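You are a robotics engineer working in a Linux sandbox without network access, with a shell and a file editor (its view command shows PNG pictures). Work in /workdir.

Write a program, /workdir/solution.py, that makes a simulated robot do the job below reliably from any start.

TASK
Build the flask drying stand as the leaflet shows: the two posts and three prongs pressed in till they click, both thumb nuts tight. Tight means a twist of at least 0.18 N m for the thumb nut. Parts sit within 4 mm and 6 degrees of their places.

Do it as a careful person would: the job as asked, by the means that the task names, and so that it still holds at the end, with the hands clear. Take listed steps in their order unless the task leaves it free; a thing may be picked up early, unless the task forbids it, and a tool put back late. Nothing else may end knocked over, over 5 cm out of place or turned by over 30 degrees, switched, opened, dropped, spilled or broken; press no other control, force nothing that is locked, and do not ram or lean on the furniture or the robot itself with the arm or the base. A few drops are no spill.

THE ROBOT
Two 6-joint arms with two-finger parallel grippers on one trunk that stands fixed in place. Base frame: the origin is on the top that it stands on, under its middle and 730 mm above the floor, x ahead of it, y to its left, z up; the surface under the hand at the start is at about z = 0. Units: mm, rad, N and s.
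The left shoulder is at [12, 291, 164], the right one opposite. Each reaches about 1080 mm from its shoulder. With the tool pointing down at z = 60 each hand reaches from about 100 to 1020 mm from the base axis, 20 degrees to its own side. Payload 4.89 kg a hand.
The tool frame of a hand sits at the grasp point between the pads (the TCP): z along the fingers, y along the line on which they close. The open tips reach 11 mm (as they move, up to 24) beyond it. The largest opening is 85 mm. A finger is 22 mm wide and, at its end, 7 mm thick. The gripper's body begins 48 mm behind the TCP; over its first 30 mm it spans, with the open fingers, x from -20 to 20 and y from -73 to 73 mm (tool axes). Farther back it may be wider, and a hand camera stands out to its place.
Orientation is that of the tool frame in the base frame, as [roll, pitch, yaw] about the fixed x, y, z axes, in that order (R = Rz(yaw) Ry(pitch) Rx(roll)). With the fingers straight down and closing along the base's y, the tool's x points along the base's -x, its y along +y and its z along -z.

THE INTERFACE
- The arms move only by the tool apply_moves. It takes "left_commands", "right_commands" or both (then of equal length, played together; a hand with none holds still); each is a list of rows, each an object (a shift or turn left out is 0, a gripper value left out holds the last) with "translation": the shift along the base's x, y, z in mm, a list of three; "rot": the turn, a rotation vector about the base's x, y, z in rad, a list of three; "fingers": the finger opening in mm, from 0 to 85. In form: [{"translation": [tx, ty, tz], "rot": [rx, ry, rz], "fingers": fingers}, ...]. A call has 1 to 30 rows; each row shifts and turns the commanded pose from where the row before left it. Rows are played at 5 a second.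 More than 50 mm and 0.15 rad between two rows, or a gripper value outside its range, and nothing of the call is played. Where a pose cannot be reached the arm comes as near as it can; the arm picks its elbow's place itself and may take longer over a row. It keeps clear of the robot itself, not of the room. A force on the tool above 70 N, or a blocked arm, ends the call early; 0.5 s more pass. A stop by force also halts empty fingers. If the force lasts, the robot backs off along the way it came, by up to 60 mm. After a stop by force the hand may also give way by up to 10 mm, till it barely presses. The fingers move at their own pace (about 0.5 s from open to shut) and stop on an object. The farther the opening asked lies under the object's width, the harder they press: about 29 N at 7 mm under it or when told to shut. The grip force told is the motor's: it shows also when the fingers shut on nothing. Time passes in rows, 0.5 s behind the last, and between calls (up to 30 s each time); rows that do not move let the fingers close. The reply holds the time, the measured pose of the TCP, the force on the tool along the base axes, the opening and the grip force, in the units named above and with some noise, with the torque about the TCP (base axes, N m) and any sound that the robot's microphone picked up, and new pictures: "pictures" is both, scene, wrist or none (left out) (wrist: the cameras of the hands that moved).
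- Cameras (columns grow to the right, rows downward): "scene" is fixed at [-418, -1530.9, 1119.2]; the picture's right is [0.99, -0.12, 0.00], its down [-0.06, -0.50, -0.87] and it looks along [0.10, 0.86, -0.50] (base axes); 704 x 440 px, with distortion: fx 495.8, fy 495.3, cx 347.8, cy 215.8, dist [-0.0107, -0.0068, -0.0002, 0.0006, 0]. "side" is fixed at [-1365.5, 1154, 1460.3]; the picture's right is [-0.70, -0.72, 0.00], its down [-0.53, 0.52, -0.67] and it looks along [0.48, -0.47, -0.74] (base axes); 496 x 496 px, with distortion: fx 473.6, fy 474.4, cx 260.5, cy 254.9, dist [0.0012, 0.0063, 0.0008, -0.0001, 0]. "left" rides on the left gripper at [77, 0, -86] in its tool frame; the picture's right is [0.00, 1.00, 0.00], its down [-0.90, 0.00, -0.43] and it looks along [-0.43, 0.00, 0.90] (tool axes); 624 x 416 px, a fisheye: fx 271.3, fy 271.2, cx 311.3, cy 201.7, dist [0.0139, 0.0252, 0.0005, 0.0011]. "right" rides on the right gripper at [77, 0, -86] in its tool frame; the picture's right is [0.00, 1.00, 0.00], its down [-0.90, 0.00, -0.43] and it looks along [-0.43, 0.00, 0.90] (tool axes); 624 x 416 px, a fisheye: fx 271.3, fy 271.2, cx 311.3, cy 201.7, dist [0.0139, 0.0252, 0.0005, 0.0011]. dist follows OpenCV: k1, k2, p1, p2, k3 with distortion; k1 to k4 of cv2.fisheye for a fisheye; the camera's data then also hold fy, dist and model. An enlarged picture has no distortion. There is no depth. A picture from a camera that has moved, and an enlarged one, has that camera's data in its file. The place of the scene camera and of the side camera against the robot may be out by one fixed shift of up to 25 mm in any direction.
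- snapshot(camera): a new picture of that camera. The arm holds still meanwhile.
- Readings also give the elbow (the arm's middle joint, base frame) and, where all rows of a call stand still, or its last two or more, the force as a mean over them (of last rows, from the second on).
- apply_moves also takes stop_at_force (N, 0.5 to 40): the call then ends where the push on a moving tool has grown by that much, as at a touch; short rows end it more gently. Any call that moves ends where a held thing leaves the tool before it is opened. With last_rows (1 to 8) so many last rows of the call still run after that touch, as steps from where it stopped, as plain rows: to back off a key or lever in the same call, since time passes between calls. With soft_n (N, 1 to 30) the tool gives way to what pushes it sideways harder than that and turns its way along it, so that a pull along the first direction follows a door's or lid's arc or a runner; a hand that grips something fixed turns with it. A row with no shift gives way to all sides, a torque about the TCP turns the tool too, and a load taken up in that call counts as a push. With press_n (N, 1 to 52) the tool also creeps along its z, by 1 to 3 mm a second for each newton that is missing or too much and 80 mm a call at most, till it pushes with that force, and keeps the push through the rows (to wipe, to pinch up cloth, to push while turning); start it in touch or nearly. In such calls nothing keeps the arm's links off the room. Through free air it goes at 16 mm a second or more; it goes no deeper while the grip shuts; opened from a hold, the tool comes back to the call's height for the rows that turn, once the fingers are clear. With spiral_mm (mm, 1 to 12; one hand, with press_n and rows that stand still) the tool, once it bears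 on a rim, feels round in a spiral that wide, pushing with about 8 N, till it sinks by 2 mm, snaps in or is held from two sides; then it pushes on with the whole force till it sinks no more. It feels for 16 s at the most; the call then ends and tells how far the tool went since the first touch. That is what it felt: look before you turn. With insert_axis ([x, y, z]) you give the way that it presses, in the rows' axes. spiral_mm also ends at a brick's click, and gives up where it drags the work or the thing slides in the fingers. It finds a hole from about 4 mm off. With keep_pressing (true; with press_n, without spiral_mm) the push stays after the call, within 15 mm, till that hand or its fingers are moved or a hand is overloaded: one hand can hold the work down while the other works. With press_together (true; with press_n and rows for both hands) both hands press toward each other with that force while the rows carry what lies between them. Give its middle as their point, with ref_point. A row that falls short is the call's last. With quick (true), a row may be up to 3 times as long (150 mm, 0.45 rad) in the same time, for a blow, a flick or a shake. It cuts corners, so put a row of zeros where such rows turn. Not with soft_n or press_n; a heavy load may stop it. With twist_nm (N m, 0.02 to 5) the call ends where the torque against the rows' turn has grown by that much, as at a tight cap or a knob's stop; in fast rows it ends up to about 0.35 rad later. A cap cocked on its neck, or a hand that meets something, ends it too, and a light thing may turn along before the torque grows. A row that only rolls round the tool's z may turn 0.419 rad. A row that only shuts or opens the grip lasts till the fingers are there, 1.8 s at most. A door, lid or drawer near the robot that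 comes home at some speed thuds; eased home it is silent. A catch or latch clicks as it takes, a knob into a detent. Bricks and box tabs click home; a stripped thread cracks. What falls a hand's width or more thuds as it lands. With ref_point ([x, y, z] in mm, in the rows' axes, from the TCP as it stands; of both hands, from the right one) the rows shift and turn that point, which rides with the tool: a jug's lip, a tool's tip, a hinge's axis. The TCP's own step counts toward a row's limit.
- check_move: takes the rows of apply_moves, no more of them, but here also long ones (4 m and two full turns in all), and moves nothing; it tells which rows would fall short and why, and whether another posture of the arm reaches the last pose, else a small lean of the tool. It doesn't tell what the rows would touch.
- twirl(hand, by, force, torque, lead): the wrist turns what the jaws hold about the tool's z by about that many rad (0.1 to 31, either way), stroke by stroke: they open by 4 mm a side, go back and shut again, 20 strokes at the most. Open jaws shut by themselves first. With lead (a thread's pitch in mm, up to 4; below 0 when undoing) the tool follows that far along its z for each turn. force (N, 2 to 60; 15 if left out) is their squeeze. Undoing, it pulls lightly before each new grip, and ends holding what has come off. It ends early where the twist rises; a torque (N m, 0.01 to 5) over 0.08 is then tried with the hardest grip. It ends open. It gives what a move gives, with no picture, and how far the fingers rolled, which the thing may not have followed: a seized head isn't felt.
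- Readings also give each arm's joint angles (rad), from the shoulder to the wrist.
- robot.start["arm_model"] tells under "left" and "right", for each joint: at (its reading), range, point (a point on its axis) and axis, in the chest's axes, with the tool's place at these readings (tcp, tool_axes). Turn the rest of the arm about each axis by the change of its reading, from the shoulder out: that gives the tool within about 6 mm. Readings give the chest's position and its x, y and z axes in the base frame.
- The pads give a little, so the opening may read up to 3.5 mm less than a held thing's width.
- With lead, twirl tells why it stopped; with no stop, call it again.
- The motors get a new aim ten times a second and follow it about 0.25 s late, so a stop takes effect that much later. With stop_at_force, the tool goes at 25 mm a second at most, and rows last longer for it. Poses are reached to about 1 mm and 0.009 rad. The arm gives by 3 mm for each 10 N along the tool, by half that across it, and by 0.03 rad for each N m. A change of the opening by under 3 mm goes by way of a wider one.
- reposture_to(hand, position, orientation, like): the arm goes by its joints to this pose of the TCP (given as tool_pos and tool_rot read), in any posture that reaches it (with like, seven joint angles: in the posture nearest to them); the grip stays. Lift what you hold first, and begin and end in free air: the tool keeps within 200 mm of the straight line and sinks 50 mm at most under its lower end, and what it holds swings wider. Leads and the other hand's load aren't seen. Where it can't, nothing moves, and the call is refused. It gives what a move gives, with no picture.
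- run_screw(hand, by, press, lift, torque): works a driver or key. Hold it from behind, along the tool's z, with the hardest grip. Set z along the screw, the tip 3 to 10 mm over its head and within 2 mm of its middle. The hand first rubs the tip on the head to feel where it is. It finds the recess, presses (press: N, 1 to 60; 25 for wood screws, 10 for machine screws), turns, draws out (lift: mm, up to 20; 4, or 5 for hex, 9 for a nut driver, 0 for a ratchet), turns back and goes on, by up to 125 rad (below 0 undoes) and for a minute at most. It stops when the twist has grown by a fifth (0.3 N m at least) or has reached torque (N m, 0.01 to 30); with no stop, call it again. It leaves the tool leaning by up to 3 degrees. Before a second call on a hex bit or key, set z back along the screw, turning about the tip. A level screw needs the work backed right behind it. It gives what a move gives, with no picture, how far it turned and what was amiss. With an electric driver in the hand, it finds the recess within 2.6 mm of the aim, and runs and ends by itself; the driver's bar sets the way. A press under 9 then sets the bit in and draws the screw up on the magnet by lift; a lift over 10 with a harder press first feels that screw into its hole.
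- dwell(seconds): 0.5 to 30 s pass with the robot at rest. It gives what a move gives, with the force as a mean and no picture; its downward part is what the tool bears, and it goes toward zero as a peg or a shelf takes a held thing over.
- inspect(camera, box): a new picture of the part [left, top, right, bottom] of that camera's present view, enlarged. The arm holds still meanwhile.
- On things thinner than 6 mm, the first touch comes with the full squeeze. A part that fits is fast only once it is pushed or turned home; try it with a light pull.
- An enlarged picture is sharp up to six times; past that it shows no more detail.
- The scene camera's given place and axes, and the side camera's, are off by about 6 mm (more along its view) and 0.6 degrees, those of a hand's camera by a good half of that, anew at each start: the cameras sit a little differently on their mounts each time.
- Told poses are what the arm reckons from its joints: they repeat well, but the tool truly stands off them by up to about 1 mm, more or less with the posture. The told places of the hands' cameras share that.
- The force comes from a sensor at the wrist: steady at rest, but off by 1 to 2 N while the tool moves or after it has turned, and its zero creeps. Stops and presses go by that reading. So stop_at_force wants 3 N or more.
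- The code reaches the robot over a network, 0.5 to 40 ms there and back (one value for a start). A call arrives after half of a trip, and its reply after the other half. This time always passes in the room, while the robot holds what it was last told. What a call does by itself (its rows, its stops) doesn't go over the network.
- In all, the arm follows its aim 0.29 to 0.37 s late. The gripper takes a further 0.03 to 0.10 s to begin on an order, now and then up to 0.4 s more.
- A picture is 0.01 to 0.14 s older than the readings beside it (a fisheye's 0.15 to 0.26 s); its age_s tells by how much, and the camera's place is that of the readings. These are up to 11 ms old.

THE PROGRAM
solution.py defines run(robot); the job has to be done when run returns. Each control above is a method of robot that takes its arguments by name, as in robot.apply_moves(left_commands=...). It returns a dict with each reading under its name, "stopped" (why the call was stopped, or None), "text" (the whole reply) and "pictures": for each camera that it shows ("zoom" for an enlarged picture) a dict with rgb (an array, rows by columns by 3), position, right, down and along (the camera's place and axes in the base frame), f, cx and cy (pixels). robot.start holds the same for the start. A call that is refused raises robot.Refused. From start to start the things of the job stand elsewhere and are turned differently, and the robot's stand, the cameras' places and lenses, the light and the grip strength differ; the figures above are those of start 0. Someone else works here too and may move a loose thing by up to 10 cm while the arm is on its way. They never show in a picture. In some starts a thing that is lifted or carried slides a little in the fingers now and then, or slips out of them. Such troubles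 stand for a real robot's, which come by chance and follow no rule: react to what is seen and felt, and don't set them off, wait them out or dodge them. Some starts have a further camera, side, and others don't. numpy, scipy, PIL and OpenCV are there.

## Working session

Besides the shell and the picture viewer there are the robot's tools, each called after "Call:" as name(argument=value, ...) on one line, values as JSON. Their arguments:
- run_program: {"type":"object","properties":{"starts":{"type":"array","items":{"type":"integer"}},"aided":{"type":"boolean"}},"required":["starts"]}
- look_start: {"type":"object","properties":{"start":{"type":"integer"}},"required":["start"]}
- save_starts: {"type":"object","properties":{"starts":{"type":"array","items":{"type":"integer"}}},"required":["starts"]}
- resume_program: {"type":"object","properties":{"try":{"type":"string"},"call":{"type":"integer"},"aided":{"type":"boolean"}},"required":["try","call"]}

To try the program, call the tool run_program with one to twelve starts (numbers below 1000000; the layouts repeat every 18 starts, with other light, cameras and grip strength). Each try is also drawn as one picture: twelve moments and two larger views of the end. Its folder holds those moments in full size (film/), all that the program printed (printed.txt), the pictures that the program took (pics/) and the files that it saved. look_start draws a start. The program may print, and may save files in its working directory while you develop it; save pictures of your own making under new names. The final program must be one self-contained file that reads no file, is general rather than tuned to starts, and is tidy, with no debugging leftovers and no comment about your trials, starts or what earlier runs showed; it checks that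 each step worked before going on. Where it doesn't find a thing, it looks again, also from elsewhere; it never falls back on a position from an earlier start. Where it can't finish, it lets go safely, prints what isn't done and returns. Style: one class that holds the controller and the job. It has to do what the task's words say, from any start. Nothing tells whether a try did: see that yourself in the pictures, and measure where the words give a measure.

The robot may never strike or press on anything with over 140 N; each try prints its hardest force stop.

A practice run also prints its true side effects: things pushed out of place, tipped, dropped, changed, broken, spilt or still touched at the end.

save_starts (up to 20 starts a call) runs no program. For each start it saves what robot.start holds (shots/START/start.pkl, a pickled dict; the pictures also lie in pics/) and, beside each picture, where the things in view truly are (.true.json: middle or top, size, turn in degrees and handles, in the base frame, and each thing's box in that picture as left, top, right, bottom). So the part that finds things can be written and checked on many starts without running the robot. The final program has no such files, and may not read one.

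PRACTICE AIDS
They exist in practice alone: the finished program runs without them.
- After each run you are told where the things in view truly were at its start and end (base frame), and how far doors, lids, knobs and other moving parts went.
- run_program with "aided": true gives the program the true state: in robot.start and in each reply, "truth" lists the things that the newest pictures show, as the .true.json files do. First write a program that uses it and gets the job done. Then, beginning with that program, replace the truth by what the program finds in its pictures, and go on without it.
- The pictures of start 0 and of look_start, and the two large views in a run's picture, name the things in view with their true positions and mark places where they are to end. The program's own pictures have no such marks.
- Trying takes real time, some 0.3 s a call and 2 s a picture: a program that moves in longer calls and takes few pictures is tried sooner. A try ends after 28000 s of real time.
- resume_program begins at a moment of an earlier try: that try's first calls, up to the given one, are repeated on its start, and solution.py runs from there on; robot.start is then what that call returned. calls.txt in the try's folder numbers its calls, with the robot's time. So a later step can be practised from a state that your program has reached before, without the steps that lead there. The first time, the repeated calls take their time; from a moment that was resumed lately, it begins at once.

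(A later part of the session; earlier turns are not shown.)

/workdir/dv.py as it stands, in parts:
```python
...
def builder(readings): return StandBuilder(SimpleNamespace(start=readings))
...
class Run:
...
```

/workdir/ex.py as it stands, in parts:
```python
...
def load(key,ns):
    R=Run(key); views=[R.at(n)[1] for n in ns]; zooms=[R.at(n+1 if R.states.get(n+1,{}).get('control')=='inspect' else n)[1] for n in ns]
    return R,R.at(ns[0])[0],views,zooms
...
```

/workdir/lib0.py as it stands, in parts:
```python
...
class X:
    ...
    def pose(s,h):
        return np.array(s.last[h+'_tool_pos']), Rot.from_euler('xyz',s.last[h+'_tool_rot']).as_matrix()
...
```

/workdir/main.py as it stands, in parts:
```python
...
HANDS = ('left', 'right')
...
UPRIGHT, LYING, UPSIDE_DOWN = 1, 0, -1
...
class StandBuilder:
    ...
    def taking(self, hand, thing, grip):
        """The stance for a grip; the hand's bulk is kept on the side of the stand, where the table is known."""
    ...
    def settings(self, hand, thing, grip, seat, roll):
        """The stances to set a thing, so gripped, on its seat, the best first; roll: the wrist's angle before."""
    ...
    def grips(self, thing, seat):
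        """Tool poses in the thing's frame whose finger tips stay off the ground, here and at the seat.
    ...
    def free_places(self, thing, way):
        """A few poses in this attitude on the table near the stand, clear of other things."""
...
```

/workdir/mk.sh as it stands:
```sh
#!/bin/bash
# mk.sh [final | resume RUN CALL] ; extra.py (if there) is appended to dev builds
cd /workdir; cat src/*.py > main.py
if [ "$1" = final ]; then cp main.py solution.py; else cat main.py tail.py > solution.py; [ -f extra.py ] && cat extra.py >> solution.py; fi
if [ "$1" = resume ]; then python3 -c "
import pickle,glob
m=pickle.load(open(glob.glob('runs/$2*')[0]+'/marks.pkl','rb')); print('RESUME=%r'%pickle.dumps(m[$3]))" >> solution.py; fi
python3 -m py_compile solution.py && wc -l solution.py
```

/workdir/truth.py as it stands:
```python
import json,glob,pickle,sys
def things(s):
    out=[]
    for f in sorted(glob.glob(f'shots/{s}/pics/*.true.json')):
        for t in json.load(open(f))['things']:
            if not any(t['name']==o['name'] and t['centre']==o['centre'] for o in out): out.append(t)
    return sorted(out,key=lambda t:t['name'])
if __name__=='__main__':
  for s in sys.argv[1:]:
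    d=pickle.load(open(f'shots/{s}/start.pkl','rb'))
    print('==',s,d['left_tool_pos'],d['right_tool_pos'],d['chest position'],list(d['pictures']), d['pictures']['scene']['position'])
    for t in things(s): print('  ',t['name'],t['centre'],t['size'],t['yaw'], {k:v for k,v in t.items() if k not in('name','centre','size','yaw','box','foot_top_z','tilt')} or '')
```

```bash
cd /workdir; cat src/g_job.py
```

```text
    # ------------------------------------------------------------ handling

    def holds(self, hand, thing):
        return -4.5 < self.gap(hand) - thing.kind.width < 2.5

    def check_hold(self, hand, thing):
        if not self.holds(hand, thing):
            raise RuntimeError(f'the {thing.name} has left the fingers')

    def lower(self, hand, depth, force, pace=2.0, up=UP):
        """Goes gently against the way up till the tool has gone that far or meets that force; tells if it met it."""
        count = int(np.clip(np.ceil(depth / pace), 1, 30))
        rows = [row(-up * depth / count)] * count
        return bool(self.call('apply_moves', **{hand + '_commands': rows}, stop_at_force=force)['stopped'])

    def lift(self, hand, height):
        self.must(self.move(hand, shift(*height * approach(self.tool(hand))) @ self.tool(hand), speed=0.4))

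    def press(self, hand, force, **options):
        if self.tool(hand)[2, 2] > -0.998:
            options['insert_axis'] = [0, 0, -1]
        self.call('apply_moves', **{hand + '_commands': [row()] * 5}, press_n=force, **options)

    def align(self, hand, pose, point=(0, 0, 0)):
        """Goes to a pose such that this point of the tool frame is as close to its place as the arm's steps allow."""
        self.must(self.move(hand, pose, rest=2, speed=0.6))
        for _ in range(3):
            twist = np.round(rotation_between(self.tool(hand), pose) / (1.15 * TURN_STEP)) * TURN_STEP
            turned = shift(*self.tool(hand)[:3, 3]) @ turn(*twist) @ shift(*-self.tool(hand)[:3, 3]) @ self.tool(hand)
            travel = np.round((carry(pose, point) - carry(turned, point)) / (1.1 * SHIFT_STEP)) * SHIFT_STEP
            if not (travel[:2].any() or abs(travel[2]) > 1.5 or twist.any()):
                break
            self.must(self.call('apply_moves', **{hand + '_commands': [row(travel, twist), row(), row()]})['stopped'])

    def pick(self, thing, seat):
        """Grips a thing such that it can go onto this seat; tells whether there was a way."""
        for _ in range(4):
            for hand in HANDS:
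                self.rise(hand)
            self.find(thing)
            stance = self.plan(thing, seat)
            if stance is None:
                return False
            hand, planned = stance.hand, self.pose_of(thing)
            self.follow(stance.ways)
            self.set_gap(hand, stance.gap)
            if self.is_there(hand, thing, stance.grip, planned):
                self.must(self.move(hand, self.pose_of(thing) @ inverse(planned) @ stance.above, rest=2, speed=0.6))
                if self.is_there(hand, thing, stance.grip, planned):
                    self.grasp(hand, thing, self.pose_of(thing) @ stance.grip, stance.hover)
                    return True
        raise RuntimeError(f'the {thing.name} is not where it was seen')

    def is_there(self, hand, thing, grip, planned):
        """Looks whether a thing still lies as planned, with room for the hand round it."""
        view = self.snapshot(hand)
        if self.share_in_sight(thing, view) > 0.3 and not self.track(thing, view) and not thing.confirmed:
            gone = thing.carrier == 'holder' and not self.track(self.things['holder'], view)
            self.lose(self.things['holder'] if gone else thing)
            return False
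        self.watch(view, self.things.get(thing.carrier, thing))
        pose = self.pose_of(thing)
        if thing.kind.turns > 4 and abs(pose[2, 2]) > 0.9:
            self.put(thing, shift(*(pose - planned)[:3, 3]) @ planned, thing.carrier)
        stance = apart(thing.kind, self.pose_of(thing), planned) < 15 and self.taking(hand, thing, grip)
        if stance and stance.gap < self.gap(hand) - 4:
            self.set_gap(hand, stance.gap)
        return bool(stance)

    def grasp(self, hand, thing, contact, hover):
        """Comes down round a thing, grips it and, unless it is on its seat already, lifts it clear."""
        seated, aside = thing.carrier == 'base', self.way_out(thing)
        up, gap, thing.confirmed = approach(contact), self.gap(hand), False
        self.align(hand, shift(*hover * up) @ contact)
        if self.lower(hand, (self.tool(hand) - contact)[:3, 3] @ up, 7, 4, up):
            self.lift(hand, hover)
            raise RuntimeError(f'the fingers met something on the way down to the {thing.name}')
        self.set_gap(hand, 0)
        if not self.holds(hand, thing):
            self.set_gap(hand, gap)
            self.lift(hand, hover)
            raise RuntimeError(f'the fingers did not close on the {thing.name}')
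        self.put(thing, self.pose_of(thing), hand)
        thing.pose[1, 3] -= carry(thing.pose, thing.kind.spots[0])[1]
        if not seated:
            if aside[:3, 3].any():
                self.must(self.move(hand, shift(z=2) @ aside @ self.tool(hand), speed=0.3))
            self.must(self.move(hand, shift(z=hover) @ self.tool(hand), speed=0.4))
            self.rise(hand)

    def measure_in_hand(self, hand, thing, view):
        """Measures how a thing sits between the pads, also if it has slid or swivelled; tells whether it shows."""
        self.check_hold(hand, thing)
        pose, pads = self.pose_of(thing), self.tool(hand) @ shift(z=18)
        guesses = [shift(z=-slide) @ pose for slide in (0, 7, 14, 21, 28)]
        guesses += [pads @ turn(y=way * angle) @ inverse(pads) @ pose
                    for angle, way in product((0.1, 0.2, 0.3, 0.45, 0.6), (-1, 1))]
        least, quality = 0.55, 0.0
        for guess in guesses:
            fit = self.fit(thing, [view], guess, HELD, frame=self.tool(hand))
            if fit.quality > least:
                self.put(thing, fit.pose, hand)
            quality = max(quality, fit.quality)
            least = max(0.7, quality + 0.1)
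            if quality > 0.8:
                break
        return quality > 0.48

    def measure_base(self, hand, view):
        """Measures the base afresh, from beside the present pose if the held thing hides too much of it."""
        base, here = self.things['base'], self.tool(hand)
        for aside in (None, shift(y=85), shift(y=-85), shift(x=-90), shift(x=90)):
            if aside is not None:
                if self.slack(hand, straight(here, here @ aside)).min() < 0:
                    continue
                self.must(self.move(hand, here @ aside, rest=2))
                view = self.snapshot(hand)
            found = self.share_in_sight(base, view) > 0.3 and self.track(base, view)
            if aside is not None:
                self.must(self.move(hand, here))
            if found:
                return
        self.lose(base)
        raise RuntimeError('the base is not where it was seen')

    def carry_to(self, hand, thing, seat):
        """Carries the held thing to high above a seat; gives the stance for setting it down, or None."""
        stances = self.settings(hand, thing, inverse(thing.pose), seat, self.joints(hand)[5])
        return next((stance for stance in stances[:4] if self.reach(hand, stance.postures)), None)

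    def bring(self, hand, thing):
        """Brings the held part to just above its seat; tells whether it is held such that this could be done."""
        base, seat = self.things['base'], SEATS[thing.name]
        for _ in range(3):
            stance = self.carry_to(hand, thing, base.pose @ seat)
            if stance is None:
                return False
            view = self.snapshot(hand)
            if not self.measure_in_hand(hand, thing, view):
                return False
            self.measure_base(hand, view)
            contact = base.pose @ seat @ stance.spin @ inverse(thing.pose)
            travel, twist = (contact - stance.contact)[:3, 3], rotation_between(contact, stance.contact)
            if length(travel) < 35 and length(twist) < 0.1:
                break
        else:
            raise RuntimeError(f'the {thing.name} and its seat keep moving')
        for height in (12, 6):
            above = shift(z=thing.kind.lead_in + height) @ base.pose @ seat @ stance.spin
            self.align(hand, above @ inverse(thing.pose), thing.pose[:3, 3])
            if height > 6:
                view = self.snapshot(hand)
                self.measure_in_hand(hand, thing, view)
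                if self.share_in_sight(base, view) > 0.3:
                    self.track(base, view)
        return True

    def insert(self, hand, thing):
        """Lowers the held thing onto its seat, feeling for the way in if it catches, and presses it home."""
        seat = self.things['base'].pose @ SEATS[thing.name]
        level = seat[2, 3] + THREAD * (thing.kind is KINDS['nut'])
        before = min(self.catches, len(self.pegs_in()))

        def missing():
            return self.pose_of(thing)[2, 3] - level

        def home():
            return self.catches > before if thing.name in IN_HOLDER else missing() < 2.5

        def push_in():
            self.lower(hand, missing() + 3, 4.5)
            self.check_hold(hand, thing)
            self.press(hand, thing.kind.push)

        push_in()
        if not home():
            self.press(hand, max(8, thing.kind.push), spiral_mm=4)
            push_in()
        if not (self.holds(hand, thing) and home()):
            self.lift(hand, thing.kind.lead_in + 12 - missing())
            thing.misfits += 1
            if thing.misfits % 2 == 0 and self.holds(hand, thing):
                self.shift_aside(thing)
                self.lose(thing)
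            raise RuntimeError(f'the {thing.name} did not go home')
        yaw, step = rotation_between(seat, self.pose_of(thing))[2], 2 * np.pi / thing.kind.turns
        self.put(thing, seat @ turn(z=round(yaw / step) * step), 'base')

    def let_go(self, hand, thing):
        self.set_gap(hand, thing.kind.width + OPENING)
        top = carry(self.pose_of(thing), thing.kind.corners)[:, 2].max()
        self.lift(hand, max(20, top + 10 - self.lowest(self.tool(hand), self.gap(hand))))

    def set_down(self, hand, thing):
        """Lowers the held thing till it rests on something, and lets go."""
        self.lower(hand, self.lowest(self.tool(hand), self.gap(hand)) + 3, 4.5, pace=4)
        self.put(thing, laid_flat(thing.kind, self.pose_of(thing)))
        self.let_go(hand, thing)

    def shift_aside(self, thing):
        """Puts a thing down on a free place of the table, upright or on its side, where it can be gripped better."""
        ways = (LYING, UPRIGHT) if thing.name in IN_HOLDER else (UPRIGHT, LYING)
        for place in (place for way in ways if way in thing.kind.looks for place in self.free_places(thing, way)):
            if thing.carrier in HANDS or self.pick(thing, place):
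                hand = thing.carrier
                stance = self.carry_to(hand, thing, shift(z=6) @ place)
                if stance:
                    self.must(self.move(hand, shift(z=100) @ stance.contact, rest=2))
                    thing.pose = thing.pose @ inverse(stance.spin)
                    return self.set_down(hand, thing)
        push = thing.carrier is None and self.plan_push(thing)
        if not push:
            raise RuntimeError(f'found no way to handle the {thing.name}')
        return self.nudge(thing, push)

    def nudge(self, thing, push):
        """Pushes a thing out of a tight corner with the shut finger tips."""
        hand, back = push.hand, -push.start[:3, 2]
        self.follow(push.ways)
        self.set_gap(hand, 0)
        self.align(hand, shift(*40 * back) @ push.start)
        if not self.lower(hand, (self.tool(hand) - push.start)[:3, 3] @ back, 5, 3, back):
            self.lower(hand, push.stroke, 7, 4, -push.way)
            self.must(self.move(hand, shift(*-2 * push.way) @ self.tool(hand)))
            thing.pose = shift(*push.drift) @ thing.pose
        self.lose(thing)
        self.must(self.move(hand, self.drawn_back(self.tool(hand), 0)))

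    # ------------------------------------------------------------ the thumb nuts

    def roll(self, hand, angle, before=(), pace=0.4, sink=0.0, **options):
        """Plays these rows, then turns the hand clockwise seen from above; gives the stop and the torque at rest."""
        count = max(1, int(np.ceil(abs(angle) / pace)))
        rows = [*before, *[row((0, 0, -sink / count), (0, 0, -angle / count))] * count, row(), row(), row()]
        reply = self.call('apply_moves', **{hand + '_commands': rows}, **options)
        return reply['stopped'], reply[hand + '_wrist_torque'][2]

    def room_to_roll(self, hand, nut, way, most=STROKE):
        """How far the hand can roll this way round the nut."""
        angle = 0.0
        while angle < most and self.slack(hand, self.tool(hand) @ turn(z=way * (angle + 0.25)), nut.name)[0] > -2:
            angle += 0.2
        return angle

    def twist_home(self, hand, nut, idle):
        """Twists a gripped nut on in small steps and opens; tells whether it has borne the twist of a tight nut.

        The sensor's zero drifts as the wrist rolls, so it is read with open fingers before (idle) and after.
        """
        room, angles, torques = self.room_to_roll(hand, nut, 1, 1.6), [0.0], [idle]
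        while room - angles[-1] > 0.05 and torques[-1] - idle < TWIST_AIM - 0.02:
            angle = min(room - angles[-1], np.clip((TWIST_AIM - torques[-1] + idle) / 0.6, 0.06, 0.3))
            stopped, torque = self.roll(hand, angle, pace=0.08)
            self.must(stopped)
            angles.append(angles[-1] + angle)
            torques.append(torque)
        _, after = self.roll(hand, 0, [{'fingers': nut.kind.width + 10}])
        return max(torques - np.interp(angles, [0, angles[-1]], [idle, after])) > TIGHT

    def tighten(self, hand, nut):
        """Runs the gripped nut down its stud stroke by stroke and twists it tight; ends with the fingers open."""
        place = carry(self.pose_of(nut), [0, 0, finger_reach(nut.kind.width) + 5])
        stopped, _ = self.roll(hand, self.room_to_roll(hand, nut, 1), twist_nm=0.15)
        for _ in range(40):
            self.must(self.roll(hand, -self.room_to_roll(hand, nut, -1), [{'fingers': nut.kind.width + 10}])[0])
            mend = np.round((place - self.tool(hand)[:3, 3]) / (1.1 * SHIFT_STEP)) * SHIFT_STEP
            grip = [row(mend), row(), {'fingers': 0}]
            if stopped:
                idle = self.readings[hand + '_wrist_torque'][2]
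                self.must(self.roll(hand, 0, grip, sink=SHIFT_STEP)[0])
                if self.holds(hand, nut) and self.twist_home(hand, nut, idle):
                    return
                stopped = None
            else:
                stopped, _ = self.roll(hand, self.room_to_roll(hand, nut, 1), grip, sink=SHIFT_STEP, twist_nm=0.15)
            if self.gap(hand) < nut.kind.width - 4.5:
                self.lose(nut)
                raise RuntimeError(f'the {nut.name} is off its stud')
        raise RuntimeError(f'the {nut.name} did not come tight')

    # ------------------------------------------------------------ the job

    def push_home(self, thing):
        """Presses on top of a part with the shut finger tips; tells whether it stands as low as it should."""
        first, pose = self.hand_at_work(), self.pose_of(thing)
        top = carry(pose, [0, 0, thing.kind.corners[:, 2].max() + finger_reach(0)])
        self.rise(first)
        yaw = np.arctan2(-self.tool(first)[1, 0], -self.tool(first)[0, 0])
        for hand, spin in product((first, other_hand(first)), (0, 1, -1, 2, -2, 3)):
            contact = shift(*top) @ turn(z=yaw + spin) @ DOWN
            postures = joints_for(hand, straight(contact, shift(z=max(20, 232 - top[2])) @ contact))
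            if self.rooms(hand, postures, 0, handled=thing.name).min() > 0 and self.reach(hand, postures):
                self.set_gap(hand, 0)
                self.align(hand, shift(z=10) @ contact)
                self.lower(hand, 13, 4.5)
                self.press(hand, 12)
                height = self.tool(hand)[2, 3] - top[2]
                self.lift(hand, 20)
                self.set_gap(hand, thing.kind.width + OPENING)
                return abs(height) < 3
        raise RuntimeError(f'found no way to press on the {thing.name}')

    def pegs_in(self):
        return [name for name in IN_HOLDER if self.things[name].carrier == 'base']

    def mend_catches(self):
        """Presses the pegs home again while a catch that was heard to pop out has not snapped back in."""
        for name in reversed(self.pegs_in()):
            if self.catches < len(self.pegs_in()):
                cap = self.things[name.replace('post', 'nut')]
                self.push_home(cap if cap.carrier == 'base' else self.things[name])
        return True

    def install(self, thing):
        """One go at a part: takes it, brings it to its seat, fixes it there and looks; tells whether it is in."""
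        base, seat = self.things['base'], SEATS[thing.name]
        self.find(base)
        if thing.carrier not in HANDS and not self.pick(thing, base.pose @ seat):
            if thing.carrier != 'base':
                self.shift_aside(thing)
            return False
        hand = thing.carrier
        if length((self.pose_of(thing) - base.pose @ seat)[:3, 3]) > 10 and not self.bring(hand, thing):
            self.shift_aside(thing)
            return False
        self.insert(hand, thing)
        if thing.kind is KINDS['nut']:
            self.tighten(hand, thing)
        self.let_go(hand, thing)
        if thing.kind is KINDS['nut'] and not self.push_home(thing):
            raise RuntimeError(f'the {thing.name} is not down on the shelf')
        self.rise(hand)
        view = self.snapshot(hand)
        if self.share_in_sight(base, view) > 0.3:
            self.refit(base, view)
        if not self.sits(thing, view):
            self.lose(thing)
            raise RuntimeError(f'the {thing.name} does not show on its seat')
        thing.done = True
        return True

    def recover(self):
        """Notes what has left the fingers; opens empty hands and takes them up."""
        for hand in HANDS:
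            thing = self.held_by(hand)
            if thing and not self.holds(hand, thing):
                self.lose(thing)
            if self.held_by(hand) is None:
                if self.readings[hand + '_finger_force'] > 2:
                    self.set_gap(hand, min(85, self.gap(hand) + OPENING))
                self.rise(hand)

    def persist(self, step, *arguments):
        """Tries a step, with a fresh start after each setback; tells whether it has worked."""
        for _ in range(ATTEMPTS):
            try:
                self.recover()
                if step(*arguments):
                    return True
            except (RuntimeError, ValueError, self.robot.Refused) as setback:
                print(f'Setback: {setback}')
        return False

    def stand_back(self):
        """Puts down what a hand still holds, and takes the arm clear of the stand."""
        for hand in (hand for hand in HANDS if self.held_by(hand)):
            try:
                self.shift_aside(self.held_by(hand))
            except RuntimeError:
                if self.held_by(hand) and self.holds(hand, self.held_by(hand)):
                    self.set_down(hand, self.held_by(hand))
        hand = self.hand_at_work()
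        self.rise(hand)
        any(self.reach(hand, [parked]) for parked in PARKINGS[3::4])
        return True

    def look_round(self):
        """Finds the things on the table and calibrates both hand cameras."""
        for hand in HANDS:
            self.must(self.move(hand, shift(z=430 - self.tool(hand)[2, 3]) @ self.tool(hand)))
        self.search(*[self.things[name] for name in NAMES[:3]])
        for hand in sorted(set(HANDS) - self.calibrated, key=lambda hand: hand != self.hand_at_work()):
            self.calibrate(hand)
        self.search(*self.things.values())
        return True

    def build(self):
        if self.persist(self.look_round):
            for name in SEATS:
                if not (self.persist(self.install, self.things[name]) and self.persist(self.mend_catches)):
                    break
        self.persist(self.stand_back)
        left = [name for name in SEATS if not self.things[name].done]
        left += ['a catch that was heard to pop out'] * (self.catches < len(self.pegs_in()))
        print('Not done: ' + ', '.join(left) if left else 'The stand is built.')


def run(robot):
    StandBuilder(robot).build()
```

```bash
cd /workdir; mv extra.py extra_drop3.py; ./mk.sh final; cat pl.py; cat dv.py; cat lg.sh; cat tail.py; ls runs | grep 025
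```

```text
2008 solution.py
# pl.py part thing : which plate places of a fallen part have a plan
from dv import *
rng=np.random.default_rng(int(sys.argv[1])); name=sys.argv[2]
for key in (['023_start79','023_start83','023_start86'],['023_start80','023_start85','023_start88'])[int(sys.argv[1])]:
    m=pickle.load(open(Run(key).dir+'/marks.pkl','rb')); st=next(m[k] for k in sorted(m,reverse=True) if not m[k]['flags'][name][1])
    s=builder(st['readings'])
    for k,t in s.things.items(): (t.pose,t.carrier),(t.found,t.done)=st['things'][k],st['flags'][k]
    s.leaflet_doubt=1; th=s.things[name]; B=s.things['base'].pose; k=0
    while k<int(sys.argv[3]):
        way=rng.choice([1,0,0,-1]) if name[:3]=='nut' else 0; x,y,yaw=rng.uniform(-125,125),rng.uniform(-70,70),rng.uniform(0,6.28)
        for h in (24,34,40,None):
            if h is None: break
            P=B@shift(x,y)@turn(z=yaw)@rest(th.kind,way,height=h); sp=spheres_of(th.kind,P)
            if min((distance_to_blocks(sp[:,:3],p,b)-sp[:,3]).min() for p,b,n in s.obstacles() if n!=name)>-2.5: break
        if h is None or (h==40 and name[:3]=='nut'): continue
        k+=1; th.pose,th.carrier,th.found=P,None,True; t0=time.time(); out='direct'; p=s.plan(th,B@SEATS[name])
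        if not p: out='aside'; p=next((p for p in (s.plan(th,pl) for w in (UPRIGHT,LYING) for pl in s.free_places(th,w)[:2]) if p),None)
        if not p: p=s.plan_push(th); out='NONE' if not p else 'push way %s stroke %d gain %.0f'%((p.way@B[:3,:3])[:2],p.stroke,p.gain)
        print(key[-2:],'(%.0f %.0f h%d) yaw %.0f way %d'%(x,y,h,np.degrees(yaw),way),out,'%.0fs'%(time.time()-t0),flush=True)
import pickle,glob,json,sys,re,time,os
os.environ['OMP_NUM_THREADS']='1'; os.environ['OPENBLAS_NUM_THREADS']='1'
import truth
exec(compile(''.join(open(f).read() for f in sorted(glob.glob('/workdir/src/*.py'))),'/workdir/main.py','exec'))
open('/workdir/main.py','w').write(''.join(open(f).read() for f in sorted(glob.glob('/workdir/src/*.py'))))
np.set_printoptions(suppress=True,precision=2,linewidth=200)
def surveys():
    for d in sorted(glob.glob('/workdir/runs/01[34]_*')):
        n=int(d.split('start')[1]); yield n,pickle.load(open(d+'/survey.pkl','rb'))
def builder(readings): return StandBuilder(SimpleNamespace(start=readings))
TN={'leaflet':'drying stand leaflet','base':'drying stand base','holder':'peg holder','grid':'draining grid','shelf':'slotted shelf','cup':'brush cup','nut':'thumb nut','post':'square post','prong':'flask prong'}
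def yaw_of(T): return np.degrees(np.arctan2(T[1,0],T[0,0]))
def draw(view,edges,pose,im=None,col=(255,0,255)):
    if im is None: im=np.clip(view.image*130,0,255).astype(np.uint8)[:,:,::-1].copy()
    for c,_ in edges:
        for u in project(view,outline_samples(view,carry(pose,c))[0]):
            if abs(u).max()<5000: cv2.circle(im,(int(u[0]*16),int(u[1]*16)),8,col,-1,cv2.LINE_AA,4)
    return im
class Run:
    def __init__(r,key):
        r.dir=sorted(glob.glob('/workdir/runs/%s*'%key))[0]; r.states=pickle.load(open(r.dir+'/states.pkl','rb'))
        fs=sorted([f for f in glob.glob(r.dir+'/pics/*.png') if not os.path.basename(f).startswith('000')],key=lambda f:int(os.path.basename(f).split('_')[0]))
        ks=[k for k in sorted(r.states) if 'truth' in r.states[k]]
        r.files=dict(zip(ks,fs))
    def pic(r,n):
        p=json.load(open(r.files[n][:-3]+'json')); p['rgb']=cv2.imread(r.files[n])[:,:,::-1].copy(); return p
    def at(r,n):
        st=r.states[n]; s=builder(st['readings'])
        for k,(p,c) in st['things'].items():
            if k in s.things: s.things[k].pose,s.things[k].carrier=p,c
        for k,t in s.things.items(): t.found=st["flags"][k][0] if "flags" in st else t.pose is not None
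        s.mount_error=st['mount']; s.table_colour=dict(st['colour']); s.calibrated={h for h in HANDS if st['mount'][h].any()}
        return s,s.view_from(st['args']['camera'],r.pic(n))
    def truth(r,n):
        return next(r.states[k]['truth'] for k in sorted(r.states,reverse=True) if k<=n and r.states[k]['control']=='snapshot')
def sheet(ims,cols,scale=1,out='/workdir/v/a.png'):
    H=max(i.shape[0] for i in ims); ims=[np.pad(i,((0,H-i.shape[0]),(0,624-i.shape[1]),(0,0))) for i in ims]
    ims+=[0*ims[0]]*(-len(ims)%cols)
    cv2.imwrite(out,cv2.resize(np.vstack([np.hstack(ims[i:i+cols]) for i in range(0,len(ims),cols)]),None,fx=scale,fy=scale,interpolation=cv2.INTER_AREA))
#!/bin/bash
# lg.sh run from to : compact log
f=$(ls -d /workdir/runs/$1*)/log.txt
sed -n "${2:-1},${3:-\$}p" $f | grep -v -E "^ *(> (search|park|track|spot|measure_in_hand|measure_base|let_go)|#[0-9]+ inspect)" | grep -v -E "^ *#[0-9]+ t[0-9]+ mv[0-9]+ [lr]  .* g [0-9.]+ *$" | sed -E 's/^ +//; s/stopped in row [0-9]+ \([a-z]+ hand\): //; s/the force on the tool changed by as much.{0,60}/touch/; s/ +/ /g; s/\[ /[/g' | cut -c1-${W:-210}


# ======== development tracing
import pickle, time, copy, traceback
_TN={'leaflet':'drying stand leaflet','base':'drying stand base','holder':'peg holder','grid':'draining grid','shelf':'slotted shelf','cup':'brush cup','nut':'thumb nut','post':'square post','prong':'flask prong'}
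np.set_printoptions(suppress=True,precision=2,linewidth=250)
class Traced(StandBuilder):
    hush=0
    def loose_fit(s,*a):
        s.hush=1
        try: return super().loose_fit(*a)
        finally: s.hush=0
    def __init__(s,robot):
        s.log=open('log.txt','w'); s.n=0; s.depth=0; s.states={}; s.truth=[]; s.marks={}
        super().__init__(robot)
    def say(s,*a): s.log.write(' '*s.depth+' '.join(str(x) for x in a)+'\n'); s.log.flush()
    def state(s):
        return dict(readings={a:b for a,b in s.readings.items() if a not in('pictures','arm_model','text')},things={n:(None if t.pose is None else t.pose.copy(),t.carrier) for n,t in s.things.items()},flags={n:(t.found,t.done) for n,t in s.things.items()},catches=s.catches,mount=copy.deepcopy(s.mount_error),colour=dict(s.table_colour))
    def call(s,control,**k):
        if control in('snapshot','inspect'): s.states[s.n+1]=dict(s.state(),control=control,args=k)
        try: r=super().call(control,**k)
        except Exception as e:
            s.say('#REFUSED',control,e); raise
        s.n+=1
        h=k.get('hand') or k.get('camera') or ('left' if 'left_commands' in k else 'right' if 'right_commands' in k else s.hand_at_work())
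        if control in('snapshot','inspect'):
            s.states[s.n]['truth']=r.get('truth')
            s.say('#%d'%s.n,control,h,k.get('box',''),('HEARD '+r['heard']) if r.get('heard') else '')
            if control=='snapshot' and r.get('truth'): s.truth=r['truth']
        else:
            o={a:b for a,b in k.items() if not a.endswith('commands') and a!='hand'}; rows=k.get(h+'_commands',[])
            s.say('#%d'%s.n,'t%.0f'%r['t'],control if control!='apply_moves' else 'mv%d'%len(rows),h[0],o or '',r[h+'_tool_pos'],'F',r[h+'_ft_force'],'Tz',r[h+'_wrist_torque'][2],'g',r[h+'_finger_gap'],('STOP '+r['stopped'][:110]) if r['stopped'] else '',('HEARD '+r['heard']) if r.get('heard') else '',*[l[:150] for l in r['text'].split('\n') if 'since the first touch' in l])
        return r
    def err(s,thing):
        if not s.known(thing): return 'unknown'
        P=s.pose_of(thing); c=carry(P,thing.kind.middle); out='at %s yaw %.1f tilt %.1f'%(c.round(1),np.degrees(np.arctan2(P[1,0],P[0,0])),np.degrees(np.arccos(np.clip(P[2,2],-1,1))))
        tr=[t for t in s.truth if t['name']==_TN[thing.name.split()[0]]]
        if tr:
            t=min(tr,key=lambda t:length(c-t['centre'])); out+=' | TRUE d %s yaw %s tilt %s'%((c-t['centre']).round(1),t['yaw'],t.get('tilt'))
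        return out
def _wrap(name):
    f=getattr(StandBuilder,name)
    def g(s,*a,**k):
        th=[x for x in a if hasattr(x,'kind')]; t0=time.process_time()
        quiet=name in('plan_push','fit','plan','candidates','twist_home','room_to_roll')
        if name=='install': s.marks[s.n]=s.state()
        if not quiet: s.say('>',name,*[x.name for x in th],*[x for x in a if isinstance(x,(str,int))]); s.depth+=1
        try: r=f(s,*a,**k)
        except Exception as e:
            if not quiet: s.depth-=1
            s.say('< EXC',name,repr(e)[:200]); raise
        if not quiet: s.depth-=1
        if name=='fit' and s.hush: pass
        elif name=='fit': s.say('fit',th[0].name,'q %.2f seen %.2f'%(r.quality,r.seen),'moved',(r.pose-a[2])[:3,3],(1000*rotation_between(a[2],r.pose)).round(0),('mount %s strain %.1f'%(r.mount,r.strain)) if 'mount' in k else '')
        elif name=='candidates':
            if len(a)<3 or a[2]!=12 or r[0][0]<0.75: s.say('cand',th[0].name,a[2:3],[(round(x[0],2),*x[1][:2,3].round().tolist()) for x in r[:3]])
        elif name=='plan': s.say('plan',th[0].name,r and (r.hand,r.contact[:3,3].round(),'tilt %.0f'%np.degrees(np.arccos(min(1,-r.contact[2,2]))),'cost %.1f'%r.cost),'%.1fs'%(time.process_time()-t0))
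        elif name in('track','spot','measure_in_hand','in_place','examine'): s.say('<',name,r,s.err(th[0]),('inhand %s pitch %.1f'%(th[0].pose[:3,3],np.degrees(np.arctan2(th[0].pose[0,2],-th[0].pose[2,2])))) if th[0].carrier in HANDS else '')
        elif name=='plan_push': s.say('plan_push',th[0].name,r and (r.hand,r.point.round(),r.way,r.stroke,'gain %.0f'%r.gain),'%.1fs'%(time.process_time()-t0))
        elif name=='glimpse': s.say('<',name,None if r is None else (carry(r,th[0].kind.middle).round(),attitude(r)))
        elif r is not None and not r: s.say('<',name,r)
        return r
    setattr(Traced,name,g)
for _n in 'fit plan candidates track spot measure_in_hand calibrate pick grasp bring insert tighten twist_home push_home install shift_aside measure_base sits lose stand_back in_place glimpse examine set_down nudge plan_push'.split():
    if hasattr(StandBuilder,_n): _wrap(_n)
RESUME=None
def run(robot):
    global print
    s=Traced(robot); _p=print; print=lambda *a:(s.say('PRINT',*a),_p(*a))
    try:
        if RESUME:
            st=pickle.loads(RESUME); s.mount_error=st['mount']; s.table_colour=st['colour']; s.calibrated=set(HANDS); s.catches=st['catches']
            for n,t in s.things.items(): (t.pose,t.carrier),(t.found,t.done)=st['things'][n],st['flags'][n]
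            s.look_round=lambda:True; _i=s.install; s.install=lambda t:t.done or _i(t)
        s.build()
    except Exception: s.say(traceback.format_exc()); __import__('builtins').print(traceback.format_exc()[-300:])
    finally: pickle.dump(s.states,open('states.pkl','wb')); pickle.dump(s.marks,open('marks.pkl','wb'))
025_start100
025_start101
025_start102
025_start103
025_start104
025_start105
025_start106
025_start107
025_start108
025_start109
025_start110
025_start99
```

```bash
cd /workdir; grep -n "nut 1" runs/025_start105/log.txt | grep -E "plan|install|shift_aside|examine|set_down|PRINT|pick" | cut -c1-200 | head -90
```

```text
880:> install nut 1
881: > pick nut 1
882:  plan nut 1 ('left', array([ 349., -221.,   27.]), 'tilt 0', 'cost 0.4') 1.2s
911:> install nut 1
912: > pick nut 1
930:  > examine nut 1
948:  plan nut 1 None 0.0s
950: > shift_aside nut 1
951:  > pick nut 1
952:   plan nut 1 None 0.0s
954:  > pick nut 1
955:   plan nut 1 None 0.0s
957:  > pick nut 1
958:   plan nut 1 None 0.0s
960:  > pick nut 1
961:   plan nut 1 None 0.0s
963:  > pick nut 1
964:   plan nut 1 None 0.0s
966:  > pick nut 1
967:   plan nut 1 None 0.0s
969:  > pick nut 1
970:   plan nut 1 None 1.5s
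972:  > pick nut 1
973:   plan nut 1 None 1.4s
975:  > pick nut 1
976:   plan nut 1 ('left', array([419.,  -1.,  28.]), 'tilt 45', 'cost 8.6') 1.5s
1004:  > set_down nut 1 left
1010:> install nut 1
1011: > pick nut 1
1012:  plan nut 1 None 0.2s
1014: > shift_aside nut 1
1015:  > pick nut 1
1016:   plan nut 1 None 0.1s
1018:  > pick nut 1
1019:   plan nut 1 None 0.1s
1021:  > pick nut 1
1022:   plan nut 1 None 0.1s
1024:  > pick nut 1
1025:   plan nut 1 None 0.1s
1027:  > pick nut 1
1028:   plan nut 1 None 0.1s
1030:  > pick nut 1
1031:   plan nut 1 None 0.1s
1033:  > pick nut 1
1034:   plan nut 1 ('left', array([240., -69.,  27.]), 'tilt 0', 'cost 1.6') 0.2s
1057:  > set_down nut 1 left
1063:> install nut 1
1064: > pick nut 1
1065:  plan nut 1 None 0.2s
1067: > shift_aside nut 1
1068:  > pick nut 1
1069:   plan nut 1 None 0.2s
1071:  > pick nut 1
1072:   plan nut 1 None 0.2s
1074:  > pick nut 1
1075:   plan nut 1 None 0.2s
1077:  > pick nut 1
1078:   plan nut 1 None 0.2s
1080:  > pick nut 1
1081:   plan nut 1 None 0.1s
1083:  > pick nut 1
1084:   plan nut 1 None 0.2s
1086:  > pick nut 1
1087:   plan nut 1 ('left', array([310., -69.,  27.]), 'tilt 0', 'cost 1.3') 0.2s
1109:  > set_down nut 1 left
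1115:> install nut 1
1116: > pick nut 1
1117:  plan nut 1 None 0.1s
1119: > shift_aside nut 1
1120:  > pick nut 1
1121:   plan nut 1 None 0.2s
1123:  > pick nut 1
1124:   plan nut 1 None 0.2s
1126:  > pick nut 1
1127:   plan nut 1 None 0.2s
1129:  > pick nut 1
1130:   plan nut 1 None 0.2s
1132:  > pick nut 1
1133:   plan nut 1 None 0.2s
1135:  > pick nut 1
1136:   plan nut 1 None 0.2s
1138:  > pick nut 1
1139:   plan nut 1 ('left', array([451.,  35.,  27.]), 'tilt 0', 'cost 1.0') 0.3s
1163:  > set_down nut 1 left
1169:> install nut 1
1170: > pick nut 1
1171:  plan nut 1 None 0.1s
1173: > shift_aside nut 1
1174:  > pick nut 1
1175:   plan nut 1 None 0.1s
```

```bash
cd /workdir; cat > t2.py <<'E'
from dv import *
key=sys.argv[1]; name=sys.argv[2]
m=pickle.load(open(Run(key).dir+'/marks.pkl','rb')); ks=sorted(m); print(ks)
k=int(sys.argv[3]) if len(sys.argv)>3 else ks[-2]
st=m[k]; s=builder(st['readings'])
for k,t in s.things.items(): (t.pose,t.carrier),(t.found,t.done)=st['things'][k],st['flags'][k]
s.leaflet_doubt=1; th=s.things[name]; print(th.pose, s.things['base'].pose, s.things['leaflet'].pose)
for place in s.free_places(th,UPRIGHT)[:2]:
    print('place',place[:3,3])
    for off,sl,grip in sorted(s.grips(th,place),key=lambda o:o[0]+o[1]):
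        c=th.pose@grip
        for h in HANDS:
            tk=s.taking(h,th,grip)
            se=s.settings(h,th,grip,place,0)
            print(h,'off %.2f sl %.2f'%(off,sl),'grip',grip[:3,3],grip[:3,2],'contact z',c[:3,2],'x',c[:3,0],tk and round(tk.cost,1),len(se))
E
python3 t2.py 025_start105 "nut 1"
```

```text
[65, 98, 117, 161, 191, 207, 241, 255, 305, 334, 371, 421, 436, 476, 495, 513, 533, 557, 576, 607, 623, 647, 671, 697, 721, 745, 771, 786, 829, 855, 881, 905, 930, 955]
[[ -0.    -0.    -1.   319.09]
 [  0.    -1.     0.   -69.45]
 [ -1.     0.     0.    14.  ]
 [  0.     0.     0.     1.  ]] [[ -0.6   -0.8    0.   249.75]
 [  0.8   -0.6   -0.   155.97]
 [  0.     0.     1.    -0.52]
 [  0.     0.     0.     1.  ]] [[  0.02   1.     0.   635.87]
 [ -1.     0.02   0.   164.82]
 [  0.    -0.     1.     0.1 ]
 [  0.     0.     0.     1.  ]]
place [310. -70.   0.]
left off 0.97 sl 6.28 grip [-12.06   0.    28.53] [ 0.61  0.   -0.79] contact z [ 0.79 -0.   -0.61] x [ 0.61 -0.    0.79] None 6
right off 0.97 sl 6.28 grip [-12.06   0.    28.53] [ 0.61  0.   -0.79] contact z [ 0.79 -0.   -0.61] x [ 0.61 -0.    0.79] 3.8 6
left off 0.97 sl 6.28 grip [-12.06   0.    28.53] [ 0.61 -0.   -0.79] contact z [ 0.79 -0.   -0.61] x [-0.61  0.   -0.79] None 7
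right off 0.97 sl 6.28 grip [-12.06   0.    28.53] [ 0.61 -0.   -0.79] contact z [ 0.79 -0.   -0.61] x [-0.61  0.   -0.79] None 6
left off 0.99 sl 6.28 grip [-13.51   0.    27.51] [ 0.71  0.   -0.71] contact z [ 0.71 -0.   -0.71] x [ 0.71 -0.    0.71] None 4
right off 0.99 sl 6.28 grip [-13.51   0.    27.51] [ 0.71  0.   -0.71] contact z [ 0.71 -0.   -0.71] x [ 0.71 -0.    0.71] 3.3 4
left off 0.99 sl 6.28 grip [-13.51   0.    27.51] [ 0.71 -0.   -0.71] contact z [ 0.71 -0.   -0.71] x [-0.71  0.   -0.71] None 7
right off 0.99 sl 6.28 grip [-13.51   0.    27.51] [ 0.71 -0.   -0.71] contact z [ 0.71 -0.   -0.71] x [-0.71  0.   -0.71] 3.3 6
left off 1.01 sl 6.28 grip [-10.21   0.    29.11] [ 0.5   0.   -0.87] contact z [ 0.87 -0.   -0.5 ] x [ 0.5  -0.    0.87] None 6
right off 1.01 sl 6.28 grip [-10.21   0.    29.11] [ 0.5   0.   -0.87] contact z [ 0.87 -0.   -0.5 ] x [ 0.5  -0.    0.87] 4.3 7
left off 1.01 sl 6.28 grip [-10.21   0.    29.11] [ 0.5  -0.   -0.87] contact z [ 0.87 -0.   -0.5 ] x [-0.5   0.   -0.87] None 7
right off 1.01 sl 6.28 grip [-10.21   0.    29.11] [ 0.5  -0.   -0.87] contact z [ 0.87 -0.   -0.5 ] x [-0.5   0.   -0.87] None 7
left off 1.06 sl 6.28 grip [-14.53   0.    26.06] [ 0.79  0.   -0.61] contact z [ 0.61 -0.   -0.79] x [ 0.79 -0.    0.61] None 0
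right off 1.06 sl 6.28 grip [-14.53   0.    26.06] [ 0.79  0.   -0.61] contact z [ 0.61 -0.   -0.79] x [ 0.79 -0.    0.61] 2.8 0
left off 1.06 sl 6.28 grip [-14.53   0.    26.06] [ 0.79 -0.   -0.61] contact z [ 0.61 -0.   -0.79] x [-0.79  0.   -0.61] None 6
right off 1.06 sl 6.28 grip [-14.53   0.    26.06] [ 0.79 -0.   -0.61] contact z [ 0.61 -0.   -0.79] x [-0.79  0.   -0.61] 2.8 5
left off 1.18 sl 6.28 grip [-15.11   0.    24.21] [ 0.87  0.   -0.5 ] contact z [ 0.5  -0.   -0.87] x [ 0.87 -0.    0.5 ] None 0
right off 1.18 sl 6.28 grip [-15.11   0.    24.21] [ 0.87  0.   -0.5 ] contact z [ 0.5  -0.   -0.87] x [ 0.87 -0.    0.5 ] 2.2 0
left off 1.18 sl 6.28 grip [-15.11   0.    24.21] [ 0.87 -0.   -0.5 ] contact z [ 0.5  -0.   -0.87] x [-0.87  0.   -0.5 ] None 3
right off 1.18 sl 6.28 grip [-15.11   0.    24.21] [ 0.87 -0.   -0.5 ] contact z [ 0.5  -0.   -0.87] x [-0.87  0.   -0.5 ] 2.2 2
place [ 310. -105.    0.]
left off 0.97 sl 6.28 grip [-12.06   0.    28.53] [ 0.61  0.   -0.79] contact z [ 0.79 -0.   -0.61] x [ 0.61 -0.    0.79] None 7
right off 0.97 sl 6.28 grip [-12.06   0.    28.53] [ 0.61  0.   -0.79] contact z [ 0.79 -0.   -0.61] x [ 0.61 -0.    0.79] 3.8 7
left off 0.97 sl 6.28 grip [-12.06   0.    28.53] [ 0.61 -0.   -0.79] contact z [ 0.79 -0.   -0.61] x [-0.61  0.   -0.79] None 8
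right off 0.97 sl 6.28 grip [-12.06   0.    28.53] [ 0.61 -0.   -0.79] contact z [ 0.79 -0.   -0.61] x [-0.61  0.   -0.79] None 8
left off 0.99 sl 6.28 grip [-13.51   0.    27.51] [ 0.71  0.   -0.71] contact z [ 0.71 -0.   -0.71] x [ 0.71 -0.    0.71] None 3
right off 0.99 sl 6.28 grip [-13.51   0.    27.51] [ 0.71  0.   -0.71] contact z [ 0.71 -0.   -0.71] x [ 0.71 -0.    0.71] 3.3 4
left off 0.99 sl 6.28 grip [-13.51   0.    27.51] [ 0.71 -0.   -0.71] contact z [ 0.71 -0.   -0.71] x [-0.71  0.   -0.71] None 7
right off 0.99 sl 6.28 grip [-13.51   0.    27.51] [ 0.71 -0.   -0.71] contact z [ 0.71 -0.   -0.71] x [-0.71  0.   -0.71] 3.3 7
left off 1.01 sl 6.28 grip [-10.21   0.    29.11] [ 0.5   0.   -0.87] contact z [ 0.87 -0.   -0.5 ] x [ 0.5  -0.    0.87] None 7
right off 1.01 sl 6.28 grip [-10.21   0.    29.11] [ 0.5   0.   -0.87] contact z [ 0.87 -0.   -0.5 ] x [ 0.5  -0.    0.87] 4.3 8
left off 1.01 sl 6.28 grip [-10.21   0.    29.11] [ 0.5  -0.   -0.87] contact z [ 0.87 -0.   -0.5 ] x [-0.5   0.   -0.87] None 8
right off 1.01 sl 6.28 grip [-10.21   0.    29.11] [ 0.5  -0.   -0.87] contact z [ 0.87 -0.   -0.5 ] x [-0.5   0.   -0.87] None 8
left off 1.06 sl 6.28 grip [-14.53   0.    26.06] [ 0.79  0.   -0.61] contact z [ 0.61 -0.   -0.79] x [ 0.79 -0.    0.61] None 0
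right off 1.06 sl 6.28 grip [-14.53   0.    26.06] [ 0.79  0.   -0.61] contact z [ 0.61 -0.   -0.79] x [ 0.79 -0.    0.61] 2.8 0
left off 1.06 sl 6.28 grip [-14.53   0.    26.06] [ 0.79 -0.   -0.61] contact z [ 0.61 -0.   -0.79] x [-0.79  0.   -0.61] None 6
right off 1.06 sl 6.28 grip [-14.53   0.    26.06] [ 0.79 -0.   -0.61] contact z [ 0.61 -0.   -0.79] x [-0.79  0.   -0.61] 2.8 6
left off 1.18 sl 6.28 grip [-15.11   0.    24.21] [ 0.87  0.   -0.5 ] contact z [ 0.5  -0.   -0.87] x [ 0.87 -0.    0.5 ] None 0
right off 1.18 sl 6.28 grip [-15.11   0.    24.21] [ 0.87  0.   -0.5 ] contact z [ 0.5  -0.   -0.87] x [ 0.87 -0.    0.5 ] 2.2 0
left off 1.18 sl 6.28 grip [-15.11   0.    24.21] [ 0.87 -0.   -0.5 ] contact z [ 0.5  -0.   -0.87] x [-0.87  0.   -0.5 ] None 2
right off 1.18 sl 6.28 grip [-15.11   0.    24.21] [ 0.87 -0.   -0.5 ] contact z [ 0.5  -0.   -0.87] x [-0.87  0.   -0.5 ] 2.2 2
```

```bash
cd /workdir; W=170 ./lg.sh 025_start105 1004 1062 | head -50; grep -n -E "> install" -A4 runs/025_start105/log.txt | grep -E "install|#" | tail -30 | cut -c1-100
```

```text
> set_down nut 1 left
#473 t724 mv29 l {'stop_at_force': 4.5} [239.7, -88.2, 27.5] F [-1.0, 0.2, 0.9] Tz -0.11 g 26.9 STOP touch
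< install False
> install nut 1
> pick nut 1
plan nut 1 None 0.2s
< pick False
> shift_aside nut 1
> pick nut 1
plan nut 1 None 0.1s
< pick False
> pick nut 1
plan nut 1 None 0.1s
< pick False
> pick nut 1
plan nut 1 None 0.1s
< pick False
> pick nut 1
plan nut 1 None 0.1s
< pick False
> pick nut 1
plan nut 1 None 0.1s
< pick False
> pick nut 1
plan nut 1 None 0.1s
< pick False
> pick nut 1
plan nut 1 ('left', array([240., -69., 27.]), 'tilt 0', 'cost 1.6') 0.2s
#480 snapshot left 
fit nut 1 q 0.86 seen 0.66 moved [0.22 0.73 -0.01] [0. 0. -2.] 
< track True at [240.1 -68.8 14. ] yaw 106.2 tilt 90.0 | TRUE d [-0.9 0.2 -0. ] yaw 180.0 tilt 90 
#483 snapshot left 
fit nut 1 q 1.00 seen 0.60 moved [0.54 0.26 -0.41] [1. -0. -5.] 
< track True at [240.7 -68.5 13.6] yaw 89.8 tilt 90.0 | TRUE d [-0.3 0.5 -0.4] yaw 180.0 tilt 90 
> grasp nut 1 left
#486 t744 mv10 l {'stop_at_force': 7} [240.6, -67.4, 26.5] F [-0.1, 0.3, 0.2] Tz 0.0 g 46.1 
> set_down nut 1 left
#492 t758 mv28 l {'stop_at_force': 4.5} [309.7, -69.1, 26.4] F [-0.3, -0.1, 0.9] Tz 0.01 g 26.9 STOP touch
< install False
1874:> install prong 2
1877-  #772 t1353 mv14 l  [446.8, -225.9, 329.7] F [-0.4, -0.2, 0.9] Tz 0.02 g 17.9  
1878-  #773 t1354 mv2 l  [446.8, -225.9, 329.6] F [-0.5, 0.1, 0.3] Tz 0.01 g 32.0  
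1905:> install prong 2
1907-  #787 t1375 mv19 l  [325.1, 125.4, 329.6] F [-0.8, 0.6, 0.1] Tz 0.06 g 17.9  
1908-  #788 t1376 mv2 l  [325.1, 125.4, 329.6] F [-1.3, 0.8, 0.5] Tz 0.07 g 85.1  
1909-  #789 snapshot left  
2035:> install prong 2
2037-  #830 t1466 mv10 l  [547.5, 105.1, 329.7] F [-0.7, -0.8, 0.4] Tz -0.01 g 17.9  
2038-  #831 t1468 mv2 l  [547.5, 105.0, 329.6] F [-0.5, -1.1, 0.5] Tz -0.01 g 85.1  
2039-  #832 snapshot left  
2119:> install prong 2
2121-  #856 t1528 mv10 l  [548.0, 105.3, 330.0] F [-0.4, -0.1, -0.3] Tz -0.01 g 17.9  
2122-  #857 t1529 mv2 l  [548.0, 105.3, 330.0] F [-0.6, 0.0, -0.6] Tz -0.01 g 85.1  
2123-  #858 snapshot left  
2203:> install prong 2
2205-  #882 t1589 mv10 l  [548.1, 104.9, 330.2] F [0.3, -0.1, 1.1] Tz -0.04 g 17.9  
2206-  #883 t1590 mv2 l  [548.0, 104.8, 330.1] F [-0.1, 0.0, 1.2] Tz -0.05 g 84.8  
2207-  #884 snapshot left  
2285:> install prong 2
2287-  #906 t1648 mv10 l  [547.8, 105.3, 329.6] F [-0.2, -1.0, 0.2] Tz -0.02 g 17.9  
2288-  #907 t1650 mv2 l  [547.8, 105.2, 329.5] F [-0.2, -0.7, 0.2] Tz 0.0 g 85.1  
2289-  #908 snapshot left  
2368:> install prong 2
2370-  #931 t1709 mv10 l  [547.9, 104.9, 330.0] F [-1.0, 0.3, 0.0] Tz -0.04 g 17.9  
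2371-  #932 t1710 mv2 l  [547.9, 104.8, 329.8] F [-1.2, 0.5, 0.0] Tz -0.04 g 85.1  
2372-  #933 snapshot left  
2452:> install prong 3
2455-  #956 t1776 mv15 l  [446.0, -275.7, 330.3] F [0.5, 0.1, 0.6] Tz 0.03 g 17.9  
2456-  #957 t1777 mv2 l  [446.0, -275.6, 330.3] F [0.3, -0.1, 0.4] Tz 0.02 g 32.0  
```

```bash
cd /workdir; for k in 476 495 513 533; do python3 t2.py 025_start105 "nut 1" $k | sed -n '2,5p;12,36p' | cut -c1-150| awk 'NR<5 || /right|left/' | awk 'NR<5 {print; next} {print $1,$3,$(NF-1),$NF}' | tr '\n' ';'; echo; done
```

```text
[[ -0.    -1.    -0.   239.88]; [  0.    -0.     1.   -78.51]; [ -1.     0.     0.    14.  ]; [  0.     0.     0.     1.  ]] [[ -0.6   -0.8    0.   249.58];left 0.97 None 6;right 0.97 None 6;left 0.97 None 7;right 0.97 None 6;left 0.99 None 3;right 0.99 None 4;left 0.99 None 5;right 0.99 None 5;left 1.01 None 6;right 1.01 None 7;left 1.01 None 7;right 1.01 None 7;left 1.06 None 0;right 1.06 None 0;left 1.06 None 3;right 1.06 None 4;left 1.18 None 0;right 1.18 None 0;left 1.18 None 1;right 1.18 None 2;left 0.97 None 6;right 0.97 None 6;left 0.97 None 7;
[[ -0.    -1.    -0.   309.71]; [  0.    -0.     1.   -79.19]; [ -1.     0.     0.    14.  ]; [  0.     0.     0.     1.  ]] [[ -0.6   -0.8    0.   249.58];left 0.97 None 6;right 0.97 None 6;left 0.97 None 7;right 0.97 None 6;left 0.99 None 3;right 0.99 None 4;left 0.99 None 6;right 0.99 None 5;left 1.01 None 6;right 1.01 None 7;left 1.01 None 7;right 1.01 None 7;left 1.06 None 0;right 1.06 None 0;left 1.06 None 5;right 1.06 None 4;left 1.18 None 0;right 1.18 None 0;left 1.18 None 2;right 1.18 None 2;left 0.97 None 6;right 0.97 None 6;left 0.97 None 7;
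[[  0.    -0.71   0.71 443.68]; [  0.     0.71   0.71  28.34]; [ -1.     0.     0.    14.  ]; [  0.     0.     0.     1.  ]] [[ -0.6   -0.8    0.   249.58];left 0.97 None 6;right 0.97 None 6;left 0.97 None 7;right 0.97 None 6;left 0.99 None 2;right 0.99 None 4;left 0.99 None 6;right 0.99 None 5;left 1.01 None 6;right 1.01 None 7;left 1.01 None 7;right 1.01 None 7;left 1.06 2.6 0;right 1.06 2.6 0;left 1.06 None 5;right 1.06 None 4;left 1.18 2.1 0;right 1.18 2.5 0;left 1.18 None 2;right 1.18 None 2;left 0.97 None 6;right 0.97 None 6;left 0.97 None 7;
[[ -0.    -0.71  -0.7  316.21]; [  0.    -0.7    0.71 -76.57]; [ -1.     0.     0.    14.  ]; [  0.     0.     0.     1.  ]] [[ -0.6   -0.8    0.   249.58];left 0.97 None 6;right 0.97 None 6;left 0.97 None 7;right 0.97 None 6;left 0.99 None 3;right 0.99 None 4;left 0.99 None 6;right 0.99 None 5;left 1.01 None 6;right 1.01 None 7;left 1.01 None 7;right 1.01 None 7;left 1.06 None 0;right 1.06 None 0;left 1.06 None 5;right 1.06 None 4;left 1.18 None 0;right 1.18 None 0;left 1.18 None 2;right 1.18 None 2;left 0.97 None 6;right 0.97 None 6;left 0.97 None 7;
```

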